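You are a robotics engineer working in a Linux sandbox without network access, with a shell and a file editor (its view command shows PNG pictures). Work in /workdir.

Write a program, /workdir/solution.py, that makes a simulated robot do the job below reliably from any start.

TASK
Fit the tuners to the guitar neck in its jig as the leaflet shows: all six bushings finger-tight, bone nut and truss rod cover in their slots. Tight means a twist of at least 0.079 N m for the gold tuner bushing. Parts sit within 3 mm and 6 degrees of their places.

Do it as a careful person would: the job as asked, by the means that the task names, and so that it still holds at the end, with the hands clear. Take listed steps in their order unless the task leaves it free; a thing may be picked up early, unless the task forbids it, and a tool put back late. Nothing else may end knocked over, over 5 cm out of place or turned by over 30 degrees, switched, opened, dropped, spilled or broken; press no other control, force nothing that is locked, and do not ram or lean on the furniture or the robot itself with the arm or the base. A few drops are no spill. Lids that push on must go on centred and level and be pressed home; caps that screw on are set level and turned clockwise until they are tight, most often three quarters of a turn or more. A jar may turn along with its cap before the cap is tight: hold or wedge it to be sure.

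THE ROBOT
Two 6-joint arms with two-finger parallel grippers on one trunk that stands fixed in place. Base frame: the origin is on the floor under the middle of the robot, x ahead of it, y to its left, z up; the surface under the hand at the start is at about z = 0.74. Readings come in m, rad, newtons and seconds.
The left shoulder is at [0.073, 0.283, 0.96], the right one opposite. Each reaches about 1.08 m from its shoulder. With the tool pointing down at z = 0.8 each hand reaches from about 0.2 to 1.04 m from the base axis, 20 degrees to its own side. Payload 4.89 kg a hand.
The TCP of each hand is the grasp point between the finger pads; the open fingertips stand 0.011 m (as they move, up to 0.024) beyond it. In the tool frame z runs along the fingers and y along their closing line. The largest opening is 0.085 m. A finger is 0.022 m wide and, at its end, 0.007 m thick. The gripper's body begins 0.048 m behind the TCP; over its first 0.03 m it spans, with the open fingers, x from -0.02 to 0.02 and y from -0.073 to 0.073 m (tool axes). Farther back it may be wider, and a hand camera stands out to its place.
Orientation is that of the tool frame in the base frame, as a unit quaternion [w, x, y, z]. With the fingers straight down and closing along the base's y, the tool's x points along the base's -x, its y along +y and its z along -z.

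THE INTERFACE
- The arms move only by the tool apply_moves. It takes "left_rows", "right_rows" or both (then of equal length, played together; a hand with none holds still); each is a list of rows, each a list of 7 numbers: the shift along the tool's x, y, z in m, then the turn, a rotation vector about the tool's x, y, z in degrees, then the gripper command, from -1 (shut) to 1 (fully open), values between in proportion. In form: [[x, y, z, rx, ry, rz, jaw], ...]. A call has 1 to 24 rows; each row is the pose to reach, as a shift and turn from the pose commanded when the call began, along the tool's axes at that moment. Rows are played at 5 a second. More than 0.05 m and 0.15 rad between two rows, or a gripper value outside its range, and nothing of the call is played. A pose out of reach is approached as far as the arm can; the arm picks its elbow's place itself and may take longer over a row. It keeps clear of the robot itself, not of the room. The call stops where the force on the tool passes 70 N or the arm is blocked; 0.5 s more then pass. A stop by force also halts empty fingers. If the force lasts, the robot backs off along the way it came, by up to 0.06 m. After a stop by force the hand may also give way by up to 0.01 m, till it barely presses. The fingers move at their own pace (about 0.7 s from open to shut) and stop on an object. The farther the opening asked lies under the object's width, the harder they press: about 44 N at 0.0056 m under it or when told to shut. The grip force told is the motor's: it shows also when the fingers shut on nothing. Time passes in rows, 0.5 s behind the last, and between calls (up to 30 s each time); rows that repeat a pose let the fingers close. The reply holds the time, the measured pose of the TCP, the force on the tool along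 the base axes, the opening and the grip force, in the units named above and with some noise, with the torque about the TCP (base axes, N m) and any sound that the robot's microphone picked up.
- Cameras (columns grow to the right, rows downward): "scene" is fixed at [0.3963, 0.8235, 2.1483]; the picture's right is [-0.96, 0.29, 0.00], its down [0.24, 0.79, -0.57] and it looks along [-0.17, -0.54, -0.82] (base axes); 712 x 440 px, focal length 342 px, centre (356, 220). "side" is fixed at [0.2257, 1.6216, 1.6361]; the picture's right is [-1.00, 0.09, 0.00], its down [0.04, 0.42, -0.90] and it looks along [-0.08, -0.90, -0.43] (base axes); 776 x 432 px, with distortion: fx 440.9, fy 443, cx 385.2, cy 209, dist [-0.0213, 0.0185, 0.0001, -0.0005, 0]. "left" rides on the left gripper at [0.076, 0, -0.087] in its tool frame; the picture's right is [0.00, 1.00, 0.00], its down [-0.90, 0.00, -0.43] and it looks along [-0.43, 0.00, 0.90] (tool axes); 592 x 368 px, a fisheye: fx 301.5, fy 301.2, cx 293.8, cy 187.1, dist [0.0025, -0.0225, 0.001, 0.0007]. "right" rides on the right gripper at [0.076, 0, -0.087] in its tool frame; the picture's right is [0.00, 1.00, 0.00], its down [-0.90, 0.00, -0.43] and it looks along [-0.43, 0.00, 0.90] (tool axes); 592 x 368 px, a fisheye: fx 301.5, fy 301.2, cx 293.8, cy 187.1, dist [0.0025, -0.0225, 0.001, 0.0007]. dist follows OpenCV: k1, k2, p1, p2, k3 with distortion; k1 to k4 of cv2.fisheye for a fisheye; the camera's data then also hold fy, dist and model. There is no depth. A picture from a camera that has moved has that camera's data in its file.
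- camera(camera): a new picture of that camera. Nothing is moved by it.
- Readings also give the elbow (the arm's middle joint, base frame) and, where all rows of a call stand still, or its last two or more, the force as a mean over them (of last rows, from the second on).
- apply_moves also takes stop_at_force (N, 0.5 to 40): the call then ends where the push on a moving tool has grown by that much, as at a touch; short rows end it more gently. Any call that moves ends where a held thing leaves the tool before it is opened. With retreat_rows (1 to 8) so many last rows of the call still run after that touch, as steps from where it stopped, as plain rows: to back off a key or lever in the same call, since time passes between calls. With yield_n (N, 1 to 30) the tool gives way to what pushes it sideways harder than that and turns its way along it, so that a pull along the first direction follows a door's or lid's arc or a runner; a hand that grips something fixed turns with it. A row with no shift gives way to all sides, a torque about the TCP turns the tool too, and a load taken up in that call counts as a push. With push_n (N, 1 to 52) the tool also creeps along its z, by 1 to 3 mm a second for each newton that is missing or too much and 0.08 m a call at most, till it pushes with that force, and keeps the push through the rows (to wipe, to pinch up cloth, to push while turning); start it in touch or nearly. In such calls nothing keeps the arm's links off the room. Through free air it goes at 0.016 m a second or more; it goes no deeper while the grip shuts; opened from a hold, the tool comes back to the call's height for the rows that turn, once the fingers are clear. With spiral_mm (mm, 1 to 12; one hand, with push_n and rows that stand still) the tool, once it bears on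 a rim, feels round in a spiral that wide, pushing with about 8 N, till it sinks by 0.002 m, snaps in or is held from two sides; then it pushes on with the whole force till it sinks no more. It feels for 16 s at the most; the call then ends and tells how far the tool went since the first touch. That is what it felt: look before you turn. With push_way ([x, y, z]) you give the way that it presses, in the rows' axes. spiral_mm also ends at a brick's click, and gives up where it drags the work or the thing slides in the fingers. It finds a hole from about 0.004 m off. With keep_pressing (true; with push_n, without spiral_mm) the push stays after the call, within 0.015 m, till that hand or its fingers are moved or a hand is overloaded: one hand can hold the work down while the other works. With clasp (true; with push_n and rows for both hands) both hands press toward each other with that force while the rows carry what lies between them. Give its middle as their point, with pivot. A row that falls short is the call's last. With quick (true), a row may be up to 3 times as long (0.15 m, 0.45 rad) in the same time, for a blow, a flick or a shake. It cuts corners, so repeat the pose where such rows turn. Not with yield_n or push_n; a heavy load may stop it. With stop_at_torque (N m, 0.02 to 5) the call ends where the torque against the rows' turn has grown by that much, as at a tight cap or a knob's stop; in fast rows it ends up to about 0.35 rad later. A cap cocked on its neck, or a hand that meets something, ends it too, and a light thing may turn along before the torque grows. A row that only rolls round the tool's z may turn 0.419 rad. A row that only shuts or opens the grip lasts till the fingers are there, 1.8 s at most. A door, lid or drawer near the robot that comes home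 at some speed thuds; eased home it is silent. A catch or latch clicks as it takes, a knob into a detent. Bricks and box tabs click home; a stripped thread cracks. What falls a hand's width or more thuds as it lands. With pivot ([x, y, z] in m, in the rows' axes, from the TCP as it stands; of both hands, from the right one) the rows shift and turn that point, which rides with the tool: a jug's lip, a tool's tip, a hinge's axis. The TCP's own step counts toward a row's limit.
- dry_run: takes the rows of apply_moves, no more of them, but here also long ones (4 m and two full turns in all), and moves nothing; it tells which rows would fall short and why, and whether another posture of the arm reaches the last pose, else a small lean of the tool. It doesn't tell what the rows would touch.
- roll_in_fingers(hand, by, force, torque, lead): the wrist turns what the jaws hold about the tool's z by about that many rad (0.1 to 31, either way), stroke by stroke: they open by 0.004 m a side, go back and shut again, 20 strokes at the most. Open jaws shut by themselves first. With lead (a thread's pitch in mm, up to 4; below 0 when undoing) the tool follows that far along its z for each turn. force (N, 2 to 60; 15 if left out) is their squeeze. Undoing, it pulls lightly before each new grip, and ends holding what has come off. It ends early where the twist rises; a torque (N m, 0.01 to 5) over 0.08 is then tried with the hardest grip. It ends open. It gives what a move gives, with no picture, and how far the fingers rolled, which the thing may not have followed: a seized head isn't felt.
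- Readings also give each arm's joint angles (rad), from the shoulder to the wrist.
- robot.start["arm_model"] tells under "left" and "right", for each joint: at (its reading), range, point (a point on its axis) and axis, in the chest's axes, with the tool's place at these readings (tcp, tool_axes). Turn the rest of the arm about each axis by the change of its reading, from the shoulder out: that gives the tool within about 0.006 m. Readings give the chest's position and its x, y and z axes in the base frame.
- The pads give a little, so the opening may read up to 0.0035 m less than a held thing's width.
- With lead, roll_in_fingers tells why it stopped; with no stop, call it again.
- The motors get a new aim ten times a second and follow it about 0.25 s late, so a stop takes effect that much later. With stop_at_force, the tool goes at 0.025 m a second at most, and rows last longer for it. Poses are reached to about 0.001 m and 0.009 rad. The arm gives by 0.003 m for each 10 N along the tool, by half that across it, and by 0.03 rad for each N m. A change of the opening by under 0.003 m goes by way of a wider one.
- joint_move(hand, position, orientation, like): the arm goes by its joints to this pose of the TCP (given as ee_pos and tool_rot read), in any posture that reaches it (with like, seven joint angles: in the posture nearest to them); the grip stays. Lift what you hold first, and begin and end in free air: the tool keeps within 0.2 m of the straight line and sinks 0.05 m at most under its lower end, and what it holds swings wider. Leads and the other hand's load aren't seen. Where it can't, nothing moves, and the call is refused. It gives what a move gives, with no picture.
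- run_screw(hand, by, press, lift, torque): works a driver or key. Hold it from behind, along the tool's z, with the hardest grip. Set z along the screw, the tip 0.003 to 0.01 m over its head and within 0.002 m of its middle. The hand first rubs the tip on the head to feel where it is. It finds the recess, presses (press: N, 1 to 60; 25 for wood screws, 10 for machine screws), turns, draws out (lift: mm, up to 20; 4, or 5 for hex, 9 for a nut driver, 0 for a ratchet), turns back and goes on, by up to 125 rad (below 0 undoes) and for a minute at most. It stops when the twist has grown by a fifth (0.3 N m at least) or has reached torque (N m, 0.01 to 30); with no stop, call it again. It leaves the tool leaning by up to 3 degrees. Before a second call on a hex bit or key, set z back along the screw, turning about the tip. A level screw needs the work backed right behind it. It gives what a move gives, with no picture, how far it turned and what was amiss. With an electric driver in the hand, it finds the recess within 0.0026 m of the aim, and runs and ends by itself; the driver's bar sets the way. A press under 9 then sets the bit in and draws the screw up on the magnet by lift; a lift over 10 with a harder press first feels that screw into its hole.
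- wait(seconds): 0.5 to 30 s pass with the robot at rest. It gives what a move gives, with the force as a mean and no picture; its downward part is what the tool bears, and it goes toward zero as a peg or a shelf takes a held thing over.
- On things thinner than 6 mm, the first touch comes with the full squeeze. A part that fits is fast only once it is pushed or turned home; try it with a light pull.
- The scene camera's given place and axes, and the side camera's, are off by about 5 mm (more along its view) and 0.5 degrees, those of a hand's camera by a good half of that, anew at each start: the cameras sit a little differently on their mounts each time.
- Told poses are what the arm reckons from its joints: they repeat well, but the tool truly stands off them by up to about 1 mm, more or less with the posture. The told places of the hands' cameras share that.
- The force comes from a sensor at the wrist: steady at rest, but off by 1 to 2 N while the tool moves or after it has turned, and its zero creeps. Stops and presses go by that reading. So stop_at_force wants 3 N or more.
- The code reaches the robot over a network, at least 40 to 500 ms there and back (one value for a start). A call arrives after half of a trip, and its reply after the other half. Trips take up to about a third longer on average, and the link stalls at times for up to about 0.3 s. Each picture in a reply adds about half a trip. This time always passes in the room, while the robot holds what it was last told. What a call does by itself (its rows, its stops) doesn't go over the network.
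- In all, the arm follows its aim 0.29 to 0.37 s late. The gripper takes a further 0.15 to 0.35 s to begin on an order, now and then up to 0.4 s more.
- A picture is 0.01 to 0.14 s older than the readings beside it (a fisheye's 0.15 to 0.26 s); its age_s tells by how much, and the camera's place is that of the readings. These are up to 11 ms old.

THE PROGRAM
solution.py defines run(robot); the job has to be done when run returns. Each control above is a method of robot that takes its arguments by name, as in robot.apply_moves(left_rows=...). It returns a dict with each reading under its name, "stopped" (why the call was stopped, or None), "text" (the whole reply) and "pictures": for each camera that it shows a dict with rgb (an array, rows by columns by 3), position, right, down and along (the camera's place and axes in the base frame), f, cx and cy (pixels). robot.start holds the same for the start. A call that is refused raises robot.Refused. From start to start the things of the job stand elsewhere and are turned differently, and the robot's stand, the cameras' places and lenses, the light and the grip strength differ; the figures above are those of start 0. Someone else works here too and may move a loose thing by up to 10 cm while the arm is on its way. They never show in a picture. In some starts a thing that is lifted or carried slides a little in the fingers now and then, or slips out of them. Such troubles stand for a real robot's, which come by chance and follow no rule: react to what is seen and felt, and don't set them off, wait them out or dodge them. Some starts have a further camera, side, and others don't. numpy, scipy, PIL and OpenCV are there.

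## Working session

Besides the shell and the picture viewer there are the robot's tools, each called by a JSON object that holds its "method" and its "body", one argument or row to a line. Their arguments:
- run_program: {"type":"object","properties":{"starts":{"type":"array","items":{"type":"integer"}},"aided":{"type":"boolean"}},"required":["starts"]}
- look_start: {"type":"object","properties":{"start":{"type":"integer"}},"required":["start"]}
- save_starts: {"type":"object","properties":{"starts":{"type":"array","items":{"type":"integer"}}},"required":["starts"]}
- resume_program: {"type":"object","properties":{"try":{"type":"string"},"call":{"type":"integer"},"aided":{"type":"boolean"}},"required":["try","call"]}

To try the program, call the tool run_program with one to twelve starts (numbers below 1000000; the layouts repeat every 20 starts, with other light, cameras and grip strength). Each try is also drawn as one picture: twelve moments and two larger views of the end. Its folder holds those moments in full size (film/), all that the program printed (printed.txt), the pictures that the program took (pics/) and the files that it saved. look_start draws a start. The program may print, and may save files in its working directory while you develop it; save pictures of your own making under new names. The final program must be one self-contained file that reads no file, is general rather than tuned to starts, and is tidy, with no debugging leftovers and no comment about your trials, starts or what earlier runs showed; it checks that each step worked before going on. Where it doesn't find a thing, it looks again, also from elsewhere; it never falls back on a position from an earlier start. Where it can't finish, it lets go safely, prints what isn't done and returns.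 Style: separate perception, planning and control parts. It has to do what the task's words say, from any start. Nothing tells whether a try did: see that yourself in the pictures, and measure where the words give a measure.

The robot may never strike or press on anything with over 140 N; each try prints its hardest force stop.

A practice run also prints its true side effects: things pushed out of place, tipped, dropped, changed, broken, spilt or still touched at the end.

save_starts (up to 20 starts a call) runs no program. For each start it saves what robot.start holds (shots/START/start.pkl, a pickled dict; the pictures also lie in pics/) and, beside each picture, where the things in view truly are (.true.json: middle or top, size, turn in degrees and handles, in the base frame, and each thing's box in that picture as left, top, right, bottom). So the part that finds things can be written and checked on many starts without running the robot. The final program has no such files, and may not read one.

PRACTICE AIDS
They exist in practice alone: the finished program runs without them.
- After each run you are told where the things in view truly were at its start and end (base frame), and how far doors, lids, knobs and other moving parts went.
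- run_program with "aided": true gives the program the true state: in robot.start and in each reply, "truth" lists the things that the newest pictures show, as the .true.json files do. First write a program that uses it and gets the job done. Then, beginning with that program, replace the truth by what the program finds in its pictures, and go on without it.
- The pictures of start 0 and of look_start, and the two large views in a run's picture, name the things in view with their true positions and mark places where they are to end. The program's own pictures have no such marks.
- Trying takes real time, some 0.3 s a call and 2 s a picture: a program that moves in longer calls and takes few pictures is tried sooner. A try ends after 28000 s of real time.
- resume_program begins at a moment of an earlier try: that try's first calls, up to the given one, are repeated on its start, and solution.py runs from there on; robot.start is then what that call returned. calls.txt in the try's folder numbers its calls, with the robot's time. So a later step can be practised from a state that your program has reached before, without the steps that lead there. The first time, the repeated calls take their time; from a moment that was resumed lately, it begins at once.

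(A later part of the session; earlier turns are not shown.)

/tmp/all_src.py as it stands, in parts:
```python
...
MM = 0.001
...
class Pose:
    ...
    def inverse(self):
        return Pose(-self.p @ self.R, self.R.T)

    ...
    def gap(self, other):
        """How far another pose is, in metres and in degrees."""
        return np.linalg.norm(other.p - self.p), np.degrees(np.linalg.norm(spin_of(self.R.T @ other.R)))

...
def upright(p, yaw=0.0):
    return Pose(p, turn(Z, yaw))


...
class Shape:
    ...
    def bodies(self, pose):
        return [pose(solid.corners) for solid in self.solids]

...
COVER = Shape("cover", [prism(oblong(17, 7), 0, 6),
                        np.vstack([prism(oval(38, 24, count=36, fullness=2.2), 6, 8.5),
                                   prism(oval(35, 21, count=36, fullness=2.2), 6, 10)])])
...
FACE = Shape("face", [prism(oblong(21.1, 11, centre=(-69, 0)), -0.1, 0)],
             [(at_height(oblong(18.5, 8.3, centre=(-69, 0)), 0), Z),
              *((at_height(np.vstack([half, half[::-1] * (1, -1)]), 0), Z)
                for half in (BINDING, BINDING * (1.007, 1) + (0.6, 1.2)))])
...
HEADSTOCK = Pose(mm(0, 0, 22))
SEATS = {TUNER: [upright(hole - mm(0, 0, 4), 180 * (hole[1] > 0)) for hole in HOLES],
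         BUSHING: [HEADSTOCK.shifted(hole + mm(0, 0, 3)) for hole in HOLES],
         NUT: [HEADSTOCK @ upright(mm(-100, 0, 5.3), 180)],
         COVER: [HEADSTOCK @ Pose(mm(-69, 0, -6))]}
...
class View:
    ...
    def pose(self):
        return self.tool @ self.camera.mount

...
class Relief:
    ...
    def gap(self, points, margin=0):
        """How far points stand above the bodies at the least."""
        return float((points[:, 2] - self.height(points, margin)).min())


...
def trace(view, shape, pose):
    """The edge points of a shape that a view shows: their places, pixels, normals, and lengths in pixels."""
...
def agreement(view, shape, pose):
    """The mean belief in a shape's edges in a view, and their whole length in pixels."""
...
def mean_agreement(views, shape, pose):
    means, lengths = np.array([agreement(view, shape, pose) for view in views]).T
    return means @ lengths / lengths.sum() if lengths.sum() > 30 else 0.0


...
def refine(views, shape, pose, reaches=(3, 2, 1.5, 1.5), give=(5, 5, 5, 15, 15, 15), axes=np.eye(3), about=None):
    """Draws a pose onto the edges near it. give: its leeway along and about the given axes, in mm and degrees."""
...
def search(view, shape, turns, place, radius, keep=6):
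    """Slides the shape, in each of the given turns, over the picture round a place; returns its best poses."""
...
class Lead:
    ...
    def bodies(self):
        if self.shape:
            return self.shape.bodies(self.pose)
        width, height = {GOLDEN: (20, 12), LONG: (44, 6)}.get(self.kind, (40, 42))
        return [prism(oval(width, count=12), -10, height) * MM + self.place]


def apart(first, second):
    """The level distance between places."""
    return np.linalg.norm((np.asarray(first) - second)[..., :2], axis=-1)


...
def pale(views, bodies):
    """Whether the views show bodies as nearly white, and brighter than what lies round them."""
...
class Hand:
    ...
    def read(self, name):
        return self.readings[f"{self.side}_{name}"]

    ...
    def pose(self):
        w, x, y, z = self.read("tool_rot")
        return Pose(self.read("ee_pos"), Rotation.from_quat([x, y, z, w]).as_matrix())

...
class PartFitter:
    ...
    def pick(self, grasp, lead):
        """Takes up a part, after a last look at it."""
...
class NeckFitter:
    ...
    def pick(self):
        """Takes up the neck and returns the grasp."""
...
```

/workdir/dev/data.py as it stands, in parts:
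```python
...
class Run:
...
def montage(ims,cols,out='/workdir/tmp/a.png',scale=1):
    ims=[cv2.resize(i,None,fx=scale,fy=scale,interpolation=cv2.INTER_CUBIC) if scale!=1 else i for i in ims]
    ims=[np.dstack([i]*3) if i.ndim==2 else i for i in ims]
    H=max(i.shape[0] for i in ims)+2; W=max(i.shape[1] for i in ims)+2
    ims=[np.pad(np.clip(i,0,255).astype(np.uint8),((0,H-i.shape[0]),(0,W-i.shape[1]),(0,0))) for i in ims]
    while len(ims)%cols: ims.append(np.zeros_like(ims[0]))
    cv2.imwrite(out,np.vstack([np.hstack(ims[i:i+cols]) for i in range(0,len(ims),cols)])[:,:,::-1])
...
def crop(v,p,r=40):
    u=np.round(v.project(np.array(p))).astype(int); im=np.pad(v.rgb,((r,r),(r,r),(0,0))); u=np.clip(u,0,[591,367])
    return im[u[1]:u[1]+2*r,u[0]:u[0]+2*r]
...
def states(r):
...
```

```bash
cd /workdir && cat > /tmp/t10.py <<'E'
exec(open('/workdir/dev/data.py').read())
r=Run('runs/025_start23'); c=np.array([0.727,0.025,0.746])
G=[v for v in r.views if v.tag.endswith('/find') and any('cover' in t['name'] and apart(t['centre'],c)<0.003 for t in v.truth) and np.linalg.norm(v.pose.p-c)<0.19][:3]
ims=[crop(v,c,90) for v in G]
r=Run('runs/025_start39'); c=np.array([0.7,-0.026,0.795])
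G=[v for v in r.views if v.tag.endswith('insert/inspect') and 870<v.d['call']<883 ][-3:]
ims+=[crop(v,c,90) for v in G]
montage(ims,3,scale=2)
E
python /tmp/t10.py
```

```text
(no output)
```

View /workdir/tmp/a.png

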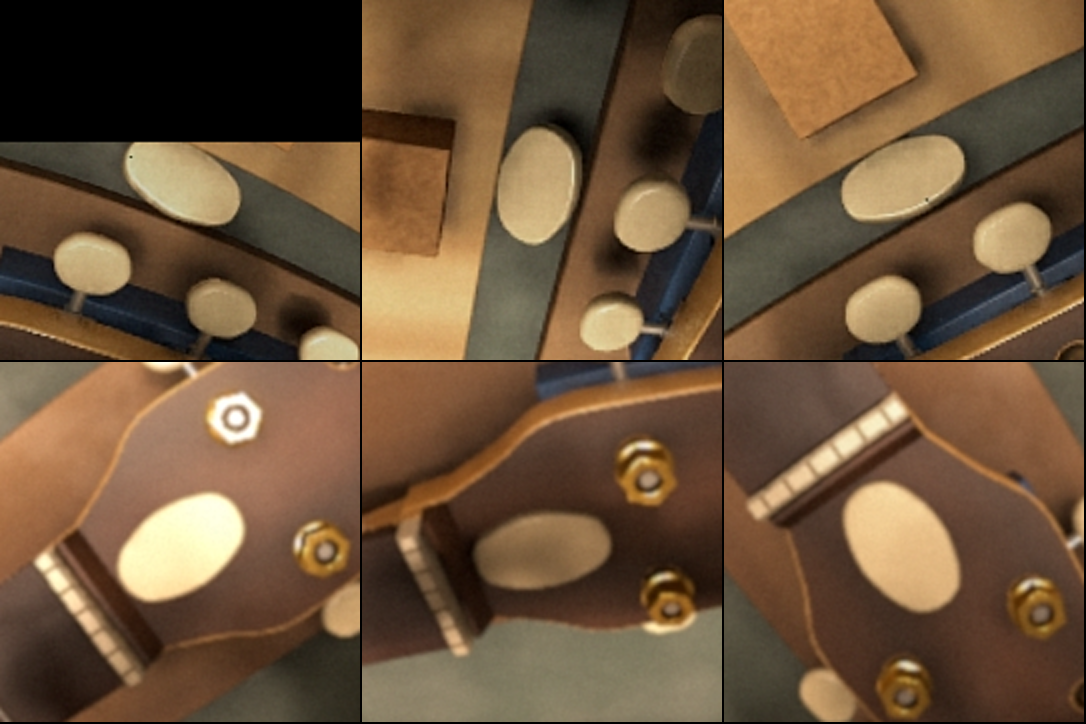

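```bash
cd /workdir && awk '$2>="#860" && $2<="#882" && length($2)==4' runs/025_start39/trace.txt | grep -v "apply_moves\|camera" | cut -c1-200; for s in 21 22 23 25 29 31 32 37 39; do echo == $s; awk '/DROP bushing/{f=1} /> fetch nut/{f=0} f' runs/025_start$s/trace.txt | grep "DROP\|middle\|! fetch\|look_round\|> sweep" | sed 's/gold tuner bushing//' | cut -c1-130; done
```

```text
 1468.3 #860         > measure_jig left, [V, V]
 1468.3 #860           < fit_slab [V, V], face, P([0.701  0.0429 0.7958] yaw 90.2 tilt 0.0) = None cpu 0.0
 1475.3 #866           < fit_slab [V, V, V], face, P([0.701  0.0429 0.7958] yaw 90.2 tilt 0.0) = P([0.7012 0.043  0.7958] yaw 90.0 tilt 0.0) cpu 0.0
 1475.3 #866           < fit_slab [V, V, V], face, P([0.701  0.0429 0.7958] yaw 90.2 tilt 0.0) = P([0.7012 0.043  0.7958] yaw 90.0 tilt 0.0) cpu 0.0
 1475.3 #866           < fit_slab [V, V, V], face, P([0.702  0.0291 0.7958] yaw 96.2 tilt 0.0) = None cpu 0.0
 1475.3 #866           < fit_slab [V, V, V], face, P([0.6978 0.0338 0.7958] yaw 100.2 tilt 0.0) = None cpu 0.0
 1475.3 #866           < fit_slab [V, V, V], face, P([ 0.661  -0.0218  0.7958] yaw 102.2 tilt 0.0) = None cpu 0.0
 1475.3 #866           < fit_slab [V, V, V], face, P([0.6958 0.0427 0.7958] yaw 98.2 tilt 0.0) = None cpu 0.0
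 1475.3 #866           < fit_slab [V, V, V], face, P([ 0.6638 -0.0387  0.7958] yaw 104.2 tilt 0.0) = None cpu 0.0
 1475.3 #866           < fit_slab [V, V, V], face, P([0.7012 0.043  0.7958] yaw 90.0 tilt 0.0) = P([0.7012 0.0429 0.7956] yaw 90.0 tilt 0.0) cpu 0.0
 1475.3 #866           jig P([0.7012 0.0429 0.7736] yaw 90.0 tilt 0.0)
 1488.0 #876         > measure_jig left, [V, V, V, V, V]
 1488.0 #876           < fit_slab [V, V, V, V, V], face, P([0.7012 0.0429 0.7956] yaw 90.0 tilt 0.0) = None cpu 0.1
 1495.6 #882           < fit_slab [V, V, V], face, P([0.7012 0.0429 0.7956] yaw 90.0 tilt 0.0) = P([0.701  0.0431 0.7956] yaw 90.0 tilt 0.0) cpu 0.0
 1495.6 #882           < fit_slab [V, V, V], face, P([0.7012 0.0429 0.7956] yaw 90.0 tilt 0.0) = P([0.701  0.0431 0.7956] yaw 90.0 tilt 0.0) cpu 0.0
 1495.6 #882           < fit_slab [V, V, V], face, P([0.702  0.0291 0.7956] yaw 96.0 tilt 0.0) = None cpu 0.0
 1495.6 #882           < fit_slab [V, V, V], face, P([0.7049 0.0432 0.7956] yaw 100.0 tilt 0.0) = None cpu 0.0
 1495.6 #882           < fit_slab [V, V, V], face, P([0.6966 0.0436 0.7956] yaw 98.0 tilt 0.0) = None cpu 0.0
 1495.6 #882           < fit_slab [V, V, V], face, P([ 0.6896 -0.0472  0.7956] yaw 106.0 tilt 0.0) = None cpu 0.0
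 1495.6 #882           < fit_slab [V, V, V], face, P([ 0.6615 -0.0224  0.7956] yaw 102.0 tilt 0.0) = None cpu 0.0
 1495.6 #882           < fit_slab [V, V, V], face, P([0.701  0.0431 0.7956] yaw 90.0 tilt 0.0) = P([0.701  0.0431 0.7956] yaw 90.0 tilt 0.0) cpu 0.0
 1495.6 #882           jig P([0.701  0.0431 0.7736] yaw 90.0 tilt 0.0)
 1495.6 #882       < inspect  = [None] cpu 1.7
 1495.6 #882         off 0 None None seat [ 0.701  -0.0259  0.7946] TRUTH ['cream truss rod cover [ 0.7   -0.026  0.795] yaw -90.0 tilt 0']
 1495.6 #882     ! insert the cover does not sit in its seat
 1495.6 #882   ! fetch the cover does not sit in its seat
 1495.6 #882   CHECKPOINT 882 {'tuner': (6, 0), 'bushing': (3, 3), 'nut': (1, 1), 'cover': (0, 0)}
 1495.6 #882   > fetch cover
 1495.6 #882     > find cover
== 21
  972.8 #526       DROP bushing row 15 of 23
  976.4 #528   ! fetch the left hand was stopped: the held thing left the tool (test)
 1001.0 #545     > look_round [0.676  0.0596 0.8321]
 1013.4 #555       > look_round [0.676  0.0596 0.8035]
 1028.5 #565       middle [0.7578 0.3409 0.7456] TRUTH [' [0.757 0.341 0.745] yaw 73.0 tilt 0']
 1071.8 #588       middle [0.9333 0.2775 0.7477] TRUTH [' [0.933 0.278 0.747] yaw -145.0 tilt 100']
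 1088.7 #595       DROP bushing row 1 of 18
 1092.4 #597   ! fetch the left hand was stopped: the held thing left the tool (test)
 1096.0 #599     > look_round [0.9096 0.2707 0.8115]
 1111.2 #610       middle [0.5999 0.1356 0.7456] TRUTH [' [0.599 0.136 0.745] yaw -98.0 tilt 180']
 1147.9 #627       middle [0.6902 0.2122 0.7577] TRUTH [' [0.689 0.213 0.757] yaw -53.0 tilt 100']
 1183.5 #644       middle [0.6909 0.2108 0.757 ] TRUTH [' [0.69  0.211 0.757] yaw -92.0 tilt 47']
== 22
  991.1 #470       DROP bushing row 1 of 19
  995.3 #472   ! fetch the left hand was stopped: the held thing left the tool (test)
  999.3 #474     > look_round [0.4058 0.092  0.8279]
 1015.0 #485       middle [0.428  0.1713 0.7477] TRUTH [' [0.427 0.172 0.747] yaw 81.0 tilt 94']
 1055.6 #502       middle [0.6409 0.1119 0.7571] TRUTH [' [0.64  0.113 0.757] yaw 72.0 tilt 47']
 1082.1 #515       DROP bushing row 3 of 15
 1086.3 #517   ! fetch the left hand was stopped: the held thing left the tool (test)
 1090.3 #519     > look_round [0.6475 0.0659 0.8324]
 1106.8 #530       middle [0.4228 0.1204 0.7478] TRUTH [' [0.423 0.121 0.747] yaw -127.0 tilt 102']
 1124.7 #536   ! fetch the bushing has left the fingers
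 1128.7 #538     > look_round [0.424  0.1209 0.7555]
 1146.7 #549       middle [0.6726 0.1258 0.7556] TRUTH [' [0.672 0.127 0.755] yaw 119.0 tilt 180']
 1194.0 #568       middle [0.6392 0.1124 0.7573] TRUTH [' [0.639 0.113 0.757] yaw -175.0 tilt 94']
 1235.5 #586       middle [0.6406 0.1111 0.7571] TRUTH [' [0.64  0.112 0.757] yaw 137.0 tilt 47']
 1295.5 #614       middle [0.6078 0.2367 0.7455] TRUTH [' [0.607 0.238 0.745] yaw 35.0 tilt 0']
 1347.8 #638       middle [0.7352 0.1543 0.7555] TRUTH [' [0.735 0.155 0.755] yaw -109.0 tilt 0']
== 23
  903.8 #509       DROP bushing row 15 of 21
  907.6 #511   ! fetch the left hand was stopped: the held thing left the tool (test)
  931.4 #528     > look_round [0.8256 0.0267 0.8338]
  944.0 #538       > look_round [0.8256 0.0267 0.8026]
  959.6 #548       middle [0.8513 0.056  0.7597] TRUTH []
  959.6 #548   ! fetch the fingers cannot get at a bushing
  969.6 #554       middle [0.8509 0.055  0.7597] TRUTH []
  969.6 #554   ! fetch the fingers cannot get at a bushing
  979.7 #560       middle [0.8902 0.1363 0.7454] TRUTH [' [0.89  0.137 0.745] yaw -51.0 tilt 0']
 1020.2 #582       middle [0.918  0.0535 0.7455] TRUTH [' [0.918 0.054 0.745] yaw -102.0 tilt 0']
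 1061.2 #604       middle [0.851  0.0557 0.7638] TRUTH []
 1061.2 #604   ! fetch the fingers cannot get at a bushing
 1071.2 #610       > look_round [0.9703 0.2558 0.747 ]
 1085.1 #620       middle [0.9478 0.3238 0.7454] TRUTH [' [0.948 0.324 0.745] yaw 32.0 tilt 0']
 1099.4 #627       DROP bushing row 1 of 19
 1102.9 #629   ! fetch the left hand was stopped: the held thing left the tool (test)
 1106.7 #631     > look_round [0.9478 0.3242 0.8279]
 1119.5 #642       middle [0.958  0.3405 0.7455] TRUTH [' [0.958 0.341 0.745] yaw -100.0 tilt 180']
 1160.0 #660       middle [0.7888 0.2141 0.7563] TRUTH [' [0.789 0.214 0.757] yaw -14.0 tilt 94']
 1201.0 #680       middle [0.7913 0.2118 0.7571] TRUTH [' [0.791 0.212 0.757] yaw -155.0 tilt 47']
== 25
  741.4 #470       DROP bushing row 17 of 20
  744.7 #472   ! fetch the left hand was stopped: the held thing left the tool (test)
  766.0 #489     > look_round [ 0.6784 -0.0937  0.8325]
  776.8 #499       > look_round [ 0.6784 -0.0937  0.8163]
  790.6 #509       middle [0.8227 0.1987 0.7454] TRUTH [' [0.823 0.199 0.745] yaw -123.0 tilt 0']
  829.1 #532       middle [ 0.6821 -0.0723  0.8026] TRUTH [' [ 0.682 -0.071  0.803] yaw 50.0 tilt 90']
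  847.9 #539       DROP bushing row 19 of 24
  851.3 #541   ! fetch the left hand was stopped: the held thing left the tool (test)
  854.4 #543     > look_round [0.6903 0.1121 0.7774]
  866.7 #554       middle [0.6683 0.1307 0.7564] TRUTH [' [0.668 0.131 0.757] yaw -20.0 tilt 100']
  902.5 #573       middle [0.6912 0.1119 0.757 ] TRUTH [' [0.691 0.112 0.757] yaw -135.0 tilt 47']
== 29
  817.1 #401       DROP bushing row 9 of 16
  821.1 #403   ! fetch the left hand was stopped: the held thing left the tool (test)
  825.0 #405     > look_round [ 0.5912 -0.0625  0.8325]
  841.2 #416       > look_round [ 0.5912 -0.0625  0.7596]
  858.8 #426       middle [0.5228 0.001  0.747 ] TRUTH [' [0.523 0.001 0.747] yaw -77.0 tilt 47']
  875.4 #433       DROP bushing row 3 of 28
  879.5 #435   ! fetch the left hand was stopped: the held thing left the tool (test)
  883.5 #437     > look_round [0.5399 0.0212 0.8079]
  900.4 #448       middle [0.8793 0.1143 0.7454] TRUTH [' [0.88  0.114 0.745] yaw 91.0 tilt 0']
  959.8 #477       middle [ 0.4203 -0.144   0.7454] TRUTH [' [ 0.421 -0.144  0.745] yaw -121.0 tilt 0']
== 31
  864.3 #485       DROP bushing row 5 of 12
  867.9 #487   ! fetch the left hand was stopped: the held thing left the tool (test)
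  891.2 #504     > look_round [0.7163 0.0334 0.8326]
  903.3 #514       > look_round [0.7163 0.0334 0.8035]
  918.1 #524       middle [0.8143 0.154  0.7456] TRUTH [' [0.814 0.154 0.745] yaw -13.0 tilt 0']
  960.2 #547       middle [0.7852 0.0986 0.7478] TRUTH [' [0.785 0.099 0.747] yaw 45.0 tilt 100']
  975.4 #554       DROP bushing row 2 of 21
  979.0 #556   ! fetch the left hand was stopped: the held thing left the tool (test)
  982.4 #558     > look_round [0.7701 0.1161 0.8088]
  995.6 #569       > look_round [0.7701 0.1161 0.747 ]
 1011.8 #579       middle [0.8403 0.1166 0.7456] TRUTH [' [0.84  0.117 0.745] yaw 41.0 tilt 180']
 1050.4 #598       middle [0.6924 0.2104 0.7577] TRUTH [' [0.692 0.21  0.757] yaw 132.0 tilt 100']
 1085.9 #615       middle [0.6899 0.2112 0.7571] TRUTH [' [0.689 0.211 0.757] yaw 61.0 tilt 47']
== 32
  944.0 #485       DROP bushing row 5 of 14
  947.6 #487   ! fetch the left hand was stopped: the held thing left the tool (test)
  951.4 #489     > look_round [0.8087 0.0384 0.8305]
  965.4 #500       middle [0.8205 0.0792 0.7554] TRUTH [' [0.82  0.079 0.755] yaw 167.0 tilt 0']
  990.4 #514       DROP bushing row 4 of 12
  994.2 #516   ! fetch the left hand was stopped: the held thing left the tool (test)
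  997.8 #518     > look_round [0.7995 0.0113 0.8306]
 1011.6 #529       > look_round [0.7995 0.0113 0.8025]
 1028.6 #539       middle [0.8127 0.0518 0.7454] TRUTH [' [0.813 0.051 0.745] yaw 160.0 tilt 0']
 1083.6 #568       middle [0.7301 0.2447 0.7455] TRUTH [' [0.73  0.244 0.745] yaw -159.0 tilt 0']
== 37
  796.8 #483       DROP bushing row 12 of 16
  800.3 #485   ! fetch the left hand was stopped: the held thing left the tool (test)
  822.5 #502     > look_round [ 0.6719 -0.0943  0.8345]
  834.0 #512       middle [ 0.676  -0.0678  0.801 ] TRUTH ['tuner [ 0.685 -0.056  0.789] yaw 89.0 tilt 0', ' [ 0.676 -0.068  0.801
  874.7 #536       middle [0.8614 0.158  0.7454] TRUTH [' [0.862 0.158 0.745] yaw 37.0 tilt 0']
  917.1 #560       middle [0.4636 0.0809 0.7555] TRUTH [' [0.464 0.081 0.755] yaw -20.0 tilt 0']
  932.9 #567       DROP bushing row 18 of 22
  932.9 #567   ! fetch apply_moves was refused: row 1 steps farther than a row can; nothing moved
  936.6 #569     > look_round [0.5341 0.0391 0.8296]
  950.2 #580       middle [0.5878 0.0548 0.7455] TRUTH [' [0.588 0.055 0.745] yaw -33.0 tilt 0']
== 39
  649.8 #396       DROP bushing row 8 of 20
  653.3 #398   ! fetch the left hand was stopped: the held thing left the tool (test)
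  656.7 #400     > look_round [0.6447 0.1079 0.831 ]
  669.5 #411       > look_round [0.6447 0.1079 0.76  ]
  684.4 #421       middle [0.8321 0.1415 0.7455] TRUTH [' [0.832 0.141 0.745] yaw 43.0 tilt 0']
  706.6 #434       DROP bushing row 8 of 15
  710.1 #436   ! fetch the left hand was stopped: the held thing left the tool (test)
  732.2 #453     > look_round [0.7135 0.0353 0.8325]
  743.8 #463       > look_round [0.7135 0.0353 0.8026]
  757.8 #473       middle [0.7912 0.0634 0.7455] TRUTH [' [0.791 0.063 0.745] yaw 160.0 tilt 180']
  795.1 #490       middle [0.6878 0.2134 0.7573] TRUTH [' [0.687 0.213 0.757] yaw 133.0 tilt 90']
  830.0 #507       middle [0.6869 0.2107 0.7571] TRUTH [' [0.687 0.211 0.757] yaw -20.0 tilt 47']
  873.4 #533       middle [0.5847 0.3262 0.7454] TRUTH [' [0.585 0.326 0.745] yaw 82.0 tilt 0']
```

```bash
cd /workdir && python - <<'E'
import glob,re,numpy as np
n=0
for f in sorted(glob.glob('runs/02[2-5]_start*/trace.txt')):
    T=open(f).read().split('\n'); jig=None; pick=None
    for i,l in enumerate(T):
        if m:=re.search(r'jig P\(\[([^\]]+)\]',l): jig=np.array(m[1].split(),float)
        if m:=re.search(r'> pick Grasp\((\w+) (\w+).*P\(\[([^\]]+)\]',l): pick=(m[2],np.array(m[3].split(),float)); n+=1
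        if ' . apply' in l and 'held thing left' in l:
            p=np.array(re.search(r' p \[([^\]]+)\]',l)[1].split(),float); row=re.search(r'row (\d+)',l)[1]
            ctx=[re.search(r'> (\w+)',x)[1] for x in T[:i] if '> ' in x and ' . ' not in x][-1]
            print(f[5:16],pick[0],ctx,'row',row,'of',re.search(r'apply_moves \w+ (\d+)',l)[1],'from pick %.0f'%(np.linalg.norm((p-pick[1])[:2])*1000),'to jig',((p-jig)*1000).round()[:2],'z %.3f'%p[2])
        if '! ' in l and 'has left the fingers' in l and 'fetch' not in l and '! insert' not in l: print(f[5:16],'   ',l.strip()[:80])
print(n)
E
cat > /tmp/t11.py <<'E'
exec(open('/workdir/dev/data.py').read())
r=Run('runs/025_start23'); c=np.array([0.851,0.056,0.76])
ims=[crop(v,c,80) for v in r.views if 542<v.d['call']<=548]
r=Run('runs/025_start21'); c=np.array([0.674,0.104,0.80])
ims+=[crop(v,c,80) for v in r.views if 548<v.d['call']<=555][:3]
montage(ims,3,scale=2)
r=Run('runs/025_start39'); S=states(r)
for call in (860,876):
    V=[v for v in r.views if v.d['call']<=call][-(2 if call==860 else 5):]
    seat=upright([0.701,0.0431,0.7736],90)@SEATS[COVER][0]
    p=refine(V,COVER,seat,(4,3,2,1.5,1.5),(2,2,2,4,4,8),seat.R); print((p.p-seat.p)/MM,p.gap(seat)[1],p.tilt,mean_agreement(V,COVER,p),pale(V,COVER.bodies(p)),[round(agreement(v,COVER,p)[0],2) for v in V],'face',[round(agreement(v,FACE,seat@SEATS[COVER][0].inverse()@HEADSTOCK)[0],2) for v in V])
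E
python /tmp/t11.py
```

```text
022_start21 nut insert row 2 of 11 from pick 2 to jig [ -7. 169.] z 0.799
022_start21 nut set_down row 7 of 14 from pick 27 to jig [ -1. -68.] z 0.863
022_start26 nut set_down row 3 of 16 from pick 23 to jig [   0. -117.] z 0.852
022_start29 tuner insert row 10 of 10 from pick 293 to jig [21.  1.] z 0.846
022_start29 tuner park row 7 of 14 from pick 485 to jig [ -94. -298.] z 0.842
022_start30 nut insert row 12 of 12 from pick 380 to jig [   2. -100.] z 0.857
022_start31 tuner insert row 8 of 9 from pick 167 to jig [24. 75.] z 0.846
022_start31 bushing feel_in row 1 of 2 from pick 171 to jig [26.  0.] z 0.842
022_start31 nut feel_in row 2 of 2 from pick 383 to jig [   4. -103.] z 0.834
022_start36 tuner insert row 8 of 18 from pick 33 to jig [ 72. -20.] z 0.868
022_start37 tuner insert row 8 of 8 from pick 164 to jig [ 18. -30.] z 0.844
023_start24     999.8 #463     ! pick the bushing has left the fingers
023_start28 tuner feel_in row 1 of 2 from pick 334 to jig [20. -2.] z 0.834
023_start29 tuner insert row 8 of 20 from pick 78 to jig [ 11. 294.] z 0.845
023_start29 cover pick row 2 of 2 from pick 2 to jig [-11. 167.] z 0.779
023_start34 bushing insert row 9 of 23 from pick 25 to jig [-20.  86.] z 0.852
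023_start36 tuner insert row 20 of 24 from pick 147 to jig [  7. 138.] z 0.843
023_start36 tuner insert row 7 of 24 from pick 15 to jig [-22. 167.] z 0.846
023_start36 tuner insert row 13 of 13 from pick 152 to jig [-21.  38.] z 0.845
024_start21 nut set_down row 19 of 24 from pick 22 to jig [ -3. 160.] z 0.836
024_start23 tuner insert row 20 of 21 from pick 248 to jig [14. 53.] z 0.844
024_start23 bushing insert row 15 of 17 from pick 197 to jig [-38. -55.] z 0.859
024_start35 cover insert row 24 of 24 from pick 294 to jig [-46. -18.] z 0.850
024_start37 tuner insert row 13 of 20 from pick 194 to jig [ 61. 116.] z 0.845
025_start22     1124.7 #536     ! pick the bushing has left the fingers
025_start23 tuner insert row 7 of 7 from pick 95 to jig [-12. 100.] z 0.846
025_start23 tuner insert row 8 of 19 from pick 58 to jig [ 40. 272.] z 0.845
025_start23 tuner insert row 11 of 19 from pick 127 to jig [  1. 154.] z 0.846
025_start28 tuner insert row 8 of 21 from pick 29 to jig [118.  50.] z 0.865
025_start29 tuner insert row 9 of 9 from pick 83 to jig [ 37. 223.] z 0.844
025_start31 tuner set_down row 11 of 11 from pick 158 to jig [ 10. 161.] z 0.801
025_start31 tuner insert row 20 of 23 from pick 102 to jig [17. 58.] z 0.845
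025_start31 nut set_down row 14 of 14 from pick 131 to jig [ -4. 167.] z 0.804
025_start32 nut pick row 2 of 2 from pick 4 to jig [-10. 169.] z 0.776
025_start32     2134.7 #1069    ! pick the cover has left the fingers
025_start34 tuner insert row 11 of 12 from pick 129 to jig [-9. 29.] z 0.845
025_start34 tuner insert row 17 of 17 from pick 287 to jig [21. 41.] z 0.844
025_start37 tuner insert row 3 of 24 from pick 1 to jig [103.  51.] z 0.822
025_start37 bushing insert row 11 of 18 from pick 81 to jig [-122.   88.] z 0.854
025_start37 cover set_down row 24 of 24 from pick 1 to jig [-11. 168.] z 0.825
025_start39 cover set_down row 11 of 15 from pick 239 to jig [-15. 169.] z 0.788
854
[-0.721 -0.292  2.299] 0.7933953043605271 0.5765647506251692 0.5505102598628135 True [0.53, 0.57] face [0.32, 0.46]
[-0.688 -0.375  2.334] 0.4296905746129836 0.39266788094379274 0.540451422860383 True [0.58, 0.49, 0.52, 0.55, 0.55] face [0.38, 0.3, 0.39, 0.46, 0.41]
```

View /workdir/tmp/a.png

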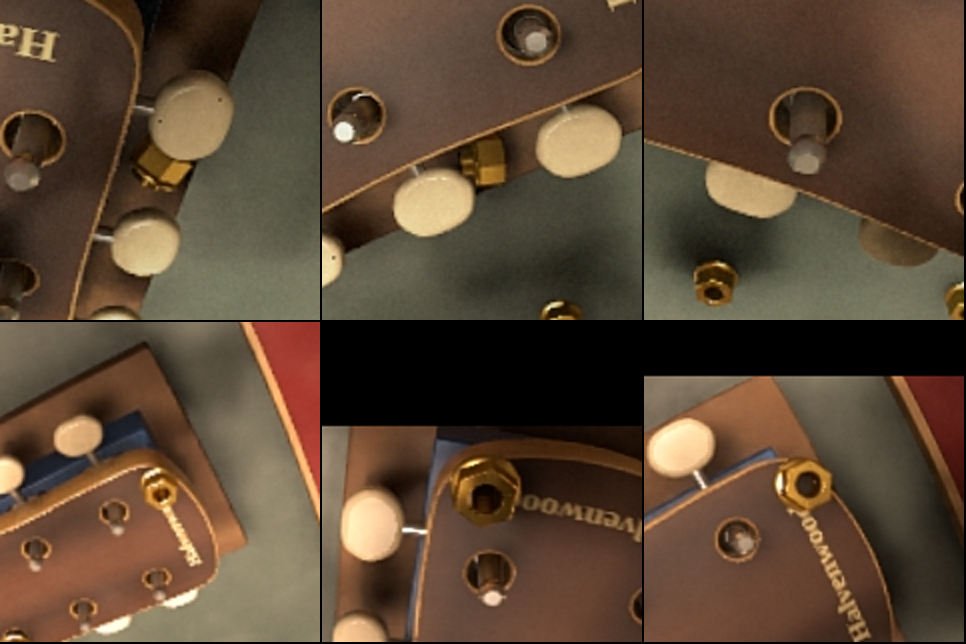

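```bash
cd /workdir && for s in 20 34 28 22 32 23; do echo == $s; awk '/DROP neck/{f=1} f' runs/025_start$s/trace.txt | grep -v "apply_moves\|camera\|fit_slab\|plausible\|< locate \[" | head -$([ $s = 28 ] && echo 0 || echo 12) | cut -c1-170; done; cat > /tmp/t12.py <<'E'
exec(open('/workdir/dev/data.py').read())
ims=[]
for s in (20,34):
    r=Run('runs/025_start%d'%s); V=[v for v in r.views if 'recover/find_neck' in v.tag][:2]
    print([ (t['centre'],t['yaw'],t['tilt'],t['size']) for t in V[0].truth if t['name']=='maple guitar neck']); ims+=[v.rgb for v in V]
montage(ims,2)
E
python /tmp/t12.py
```

```text
== 20
  690.1 #379       DROP neck row 4 of 14
  694.3 #381     ! lower the right hand was stopped: the held thing left the tool (test)
  694.3 #381   ! advance the right hand was stopped: the held thing left the tool (test)
  694.3 #381   CHECKPOINT 381 {'tuner': (6, 0), 'bushing': (0, 0), 'nut': (0, 0), 'cover': (0, 0)}
  694.3 #381   > recover Grasp(right neck held [-270.    0.    6.] z[ 0. -0. -1.] w50.0 o80.0 c0.00)
  694.3 #381     > let_go 0.0800
  698.5 #383     > find_neck P([ 0.7091 -0.0015  0.8377] yaw 88.5 tilt 0.4)
  705.3 #388       < fit_headstock [V], P([ 0.6366 -0.0689  0.818 ] yaw 86.5 tilt 0.0), [9, 9, 20, 5, 2, 9] = None cpu 0.1
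  705.3 #388       < fit_headstock [V], P([ 0.7971 -0.0107  0.778 ] yaw 90.5 tilt 0.0), [9, 9, 20, 5, 2, 9] = P([ 0.8133 -0.0064  0.7524] yaw 90.0 tilt 10.4) cpu 0.1
  705.3 #388       < fit_headstock [V], P([ 0.7894 -0.0098  0.79  ] yaw 90.5 tilt 0.0), [9, 9, 20, 5, 2, 9] = P([ 0.813  -0.0065  0.7527] yaw 90.1 tilt 10.2) cpu 0.1
  705.3 #388       < fit_headstock [V], P([ 0.6273 -0.0211  0.754 ] yaw 90.5 tilt 0.0), [9, 9, 20, 5, 2, 9] = None cpu 0.0
  705.3 #388       < fit_headstock [V], P([0.6287 0.0048 0.766 ] yaw 92.5 tilt 0.0), [9, 9, 20, 5, 2, 9] = None cpu 0.0
== 34
  633.4 #383       DROP neck row 5 of 13
  637.8 #385     ! lower the right hand was stopped: the held thing left the tool (test)
  637.8 #385   ! advance the right hand was stopped: the held thing left the tool (test)
  637.8 #385   CHECKPOINT 385 {'tuner': (6, 0), 'bushing': (0, 0), 'nut': (0, 0), 'cover': (0, 0)}
  637.8 #385   > recover Grasp(right neck held [-270.    0.    6.] z[-0.  0. -1.] w50.0 o80.0 c0.00)
  637.8 #385     > let_go 0.0800
  641.7 #387     > find_neck P([ 0.7433 -0.0633  0.8369] yaw 90.3 tilt 0.1)
  648.1 #392       < fit_headstock [V], P([ 0.7286 -0.0648  0.766 ] yaw 90.3 tilt 0.0), [9, 9, 20, 5, 2, 9] = P([ 0.7304 -0.0664  0.7578] yaw 90.0 tilt 9.5) cpu 0.1
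  648.1 #392       < fit_headstock [V], P([ 0.7908 -0.0532  0.79  ] yaw 90.3 tilt 0.0), [9, 9, 20, 5, 2, 9] = P([ 0.8119 -0.056   0.7572] yaw 90.2 tilt 13.9) cpu 0.1
  648.1 #392       < fit_headstock [V], P([ 0.7985 -0.0518  0.778 ] yaw 90.3 tilt 0.0), [9, 9, 20, 5, 2, 9] = P([ 0.8119 -0.056   0.7573] yaw 90.2 tilt 14.1) cpu 0.1
  648.1 #392       < fit_headstock [V], P([ 0.7747 -0.0589  0.818 ] yaw 90.3 tilt 0.0), [9, 9, 20, 5, 2, 9] = P([ 0.785  -0.0603  0.7959] yaw 85.6 tilt 35.2) cpu 0.1
  648.1 #392       < fit_headstock [V], P([ 0.6633 -0.0406  0.754 ] yaw 90.3 tilt 0.0), [9, 9, 20, 5, 2, 9] = None cpu 0.1
== 28
== 22
  654.7 #308       DROP neck row 9 of 14
  659.2 #310     ! lower the right hand was stopped: the held thing left the tool (test)
  659.2 #310   ! advance the right hand was stopped: the held thing left the tool (test)
  659.2 #310   CHECKPOINT 310 {'tuner': (6, 0), 'bushing': (0, 0), 'nut': (0, 0), 'cover': (0, 0)}
  659.2 #310   > recover Grasp(right neck held [-270.    0.    6.] z[-0.  0. -1.] w50.0 o80.0 c0.00)
  659.2 #310     > let_go 0.0800
  664.0 #312     > find_neck P([ 0.6522 -0.0566  0.8485] yaw 90.1 tilt 0.7)
  672.3 #317       < fit_headstock [V], P([ 0.669  -0.0754  0.818 ] yaw 84.1 tilt 0.0), [9, 9, 20, 5, 2, 9] = P([ 0.6669 -0.0756  0.8243] yaw 85.0 tilt 1.8) cpu 0.1
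  672.3 #317     < find_neck  = P([ 0.6669 -0.0756  0.8243] yaw 85.0 tilt 1.8) cpu 2.3
  672.3 #317   CHECKPOINT 317 {'tuner': (6, 0), 'bushing': (0, 0), 'nut': (0, 0), 'cover': (0, 0)}
  672.3 #317   > advance 
  672.3 #317     > lies_right 
== 32
  662.7 #342       DROP neck row 10 of 13
  666.7 #344     ! lower the right hand was stopped: the held thing left the tool (test)
  666.7 #344   ! advance the right hand was stopped: the held thing left the tool (test)
  666.7 #344   CHECKPOINT 344 {'tuner': (6, 0), 'bushing': (0, 0), 'nut': (0, 0), 'cover': (0, 0)}
  666.7 #344   > recover Grasp(right neck held [-270.    0.    6.] z[ 0.  0. -1.] w50.0 o80.0 c0.00)
  666.7 #344     > let_go 0.0800
  671.1 #346     > find_neck P([ 0.7995 -0.0545  0.8411] yaw 90.0 tilt 0.2)
  678.2 #351       < fit_headstock [V], P([ 0.8072 -0.051   0.818 ] yaw 90.0 tilt 0.0), [9, 9, 20, 5, 2, 9] = P([ 0.8054 -0.0516  0.8236] yaw 89.7 tilt 3.1) cpu 0.1
  678.2 #351     < find_neck  = P([ 0.8054 -0.0516  0.8236] yaw 89.7 tilt 3.1) cpu 2.3
  678.2 #351   CHECKPOINT 351 {'tuner': (6, 0), 'bushing': (0, 0), 'nut': (0, 0), 'cover': (0, 0)}
  678.2 #351   > advance 
  678.2 #351     > lies_right 
== 23
  696.1 #395       DROP neck row 2 of 12
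  700.6 #397     ! lower the right hand was stopped: the held thing left the tool (test)
  700.6 #397   ! advance the right hand was stopped: the held thing left the tool (test)
  700.6 #397   CHECKPOINT 397 {'tuner': (6, 0), 'bushing': (0, 0), 'nut': (0, 0), 'cover': (0, 0)}
  700.6 #397   > recover Grasp(right neck held [-270.   -0.    6.] z[-0. -0. -1.] w50.0 o80.0 c0.00)
  700.6 #397     > let_go 0.0800
  704.7 #399     > find_neck P([0.7081 0.0463 0.8368] yaw 88.5 tilt 0.2)
  711.4 #404       < fit_headstock [V], P([0.6709 0.0459 0.778 ] yaw 88.5 tilt 0.0), [9, 9, 20, 5, 2, 9] = P([0.6703 0.0459 0.7787] yaw 88.1 tilt 0.6) cpu 0.1
  711.4 #404     < find_neck  = P([0.6703 0.0459 0.7787] yaw 88.1 tilt 0.6) cpu 2.5
  711.4 #404   CHECKPOINT 404 {'tuner': (6, 0), 'bushing': (0, 0), 'nut': (0, 0), 'cover': (0, 0)}
  711.4 #404   > advance 
  711.4 #404     > inspect tuner, range(0, 6), left
[([0.676, -0.25, 0.766], -92.0, 28, [0.642, 0.075, 0.025])]
[([0.729, -0.316, 0.77], -90.0, 35, [0.642, 0.075, 0.025])]
```

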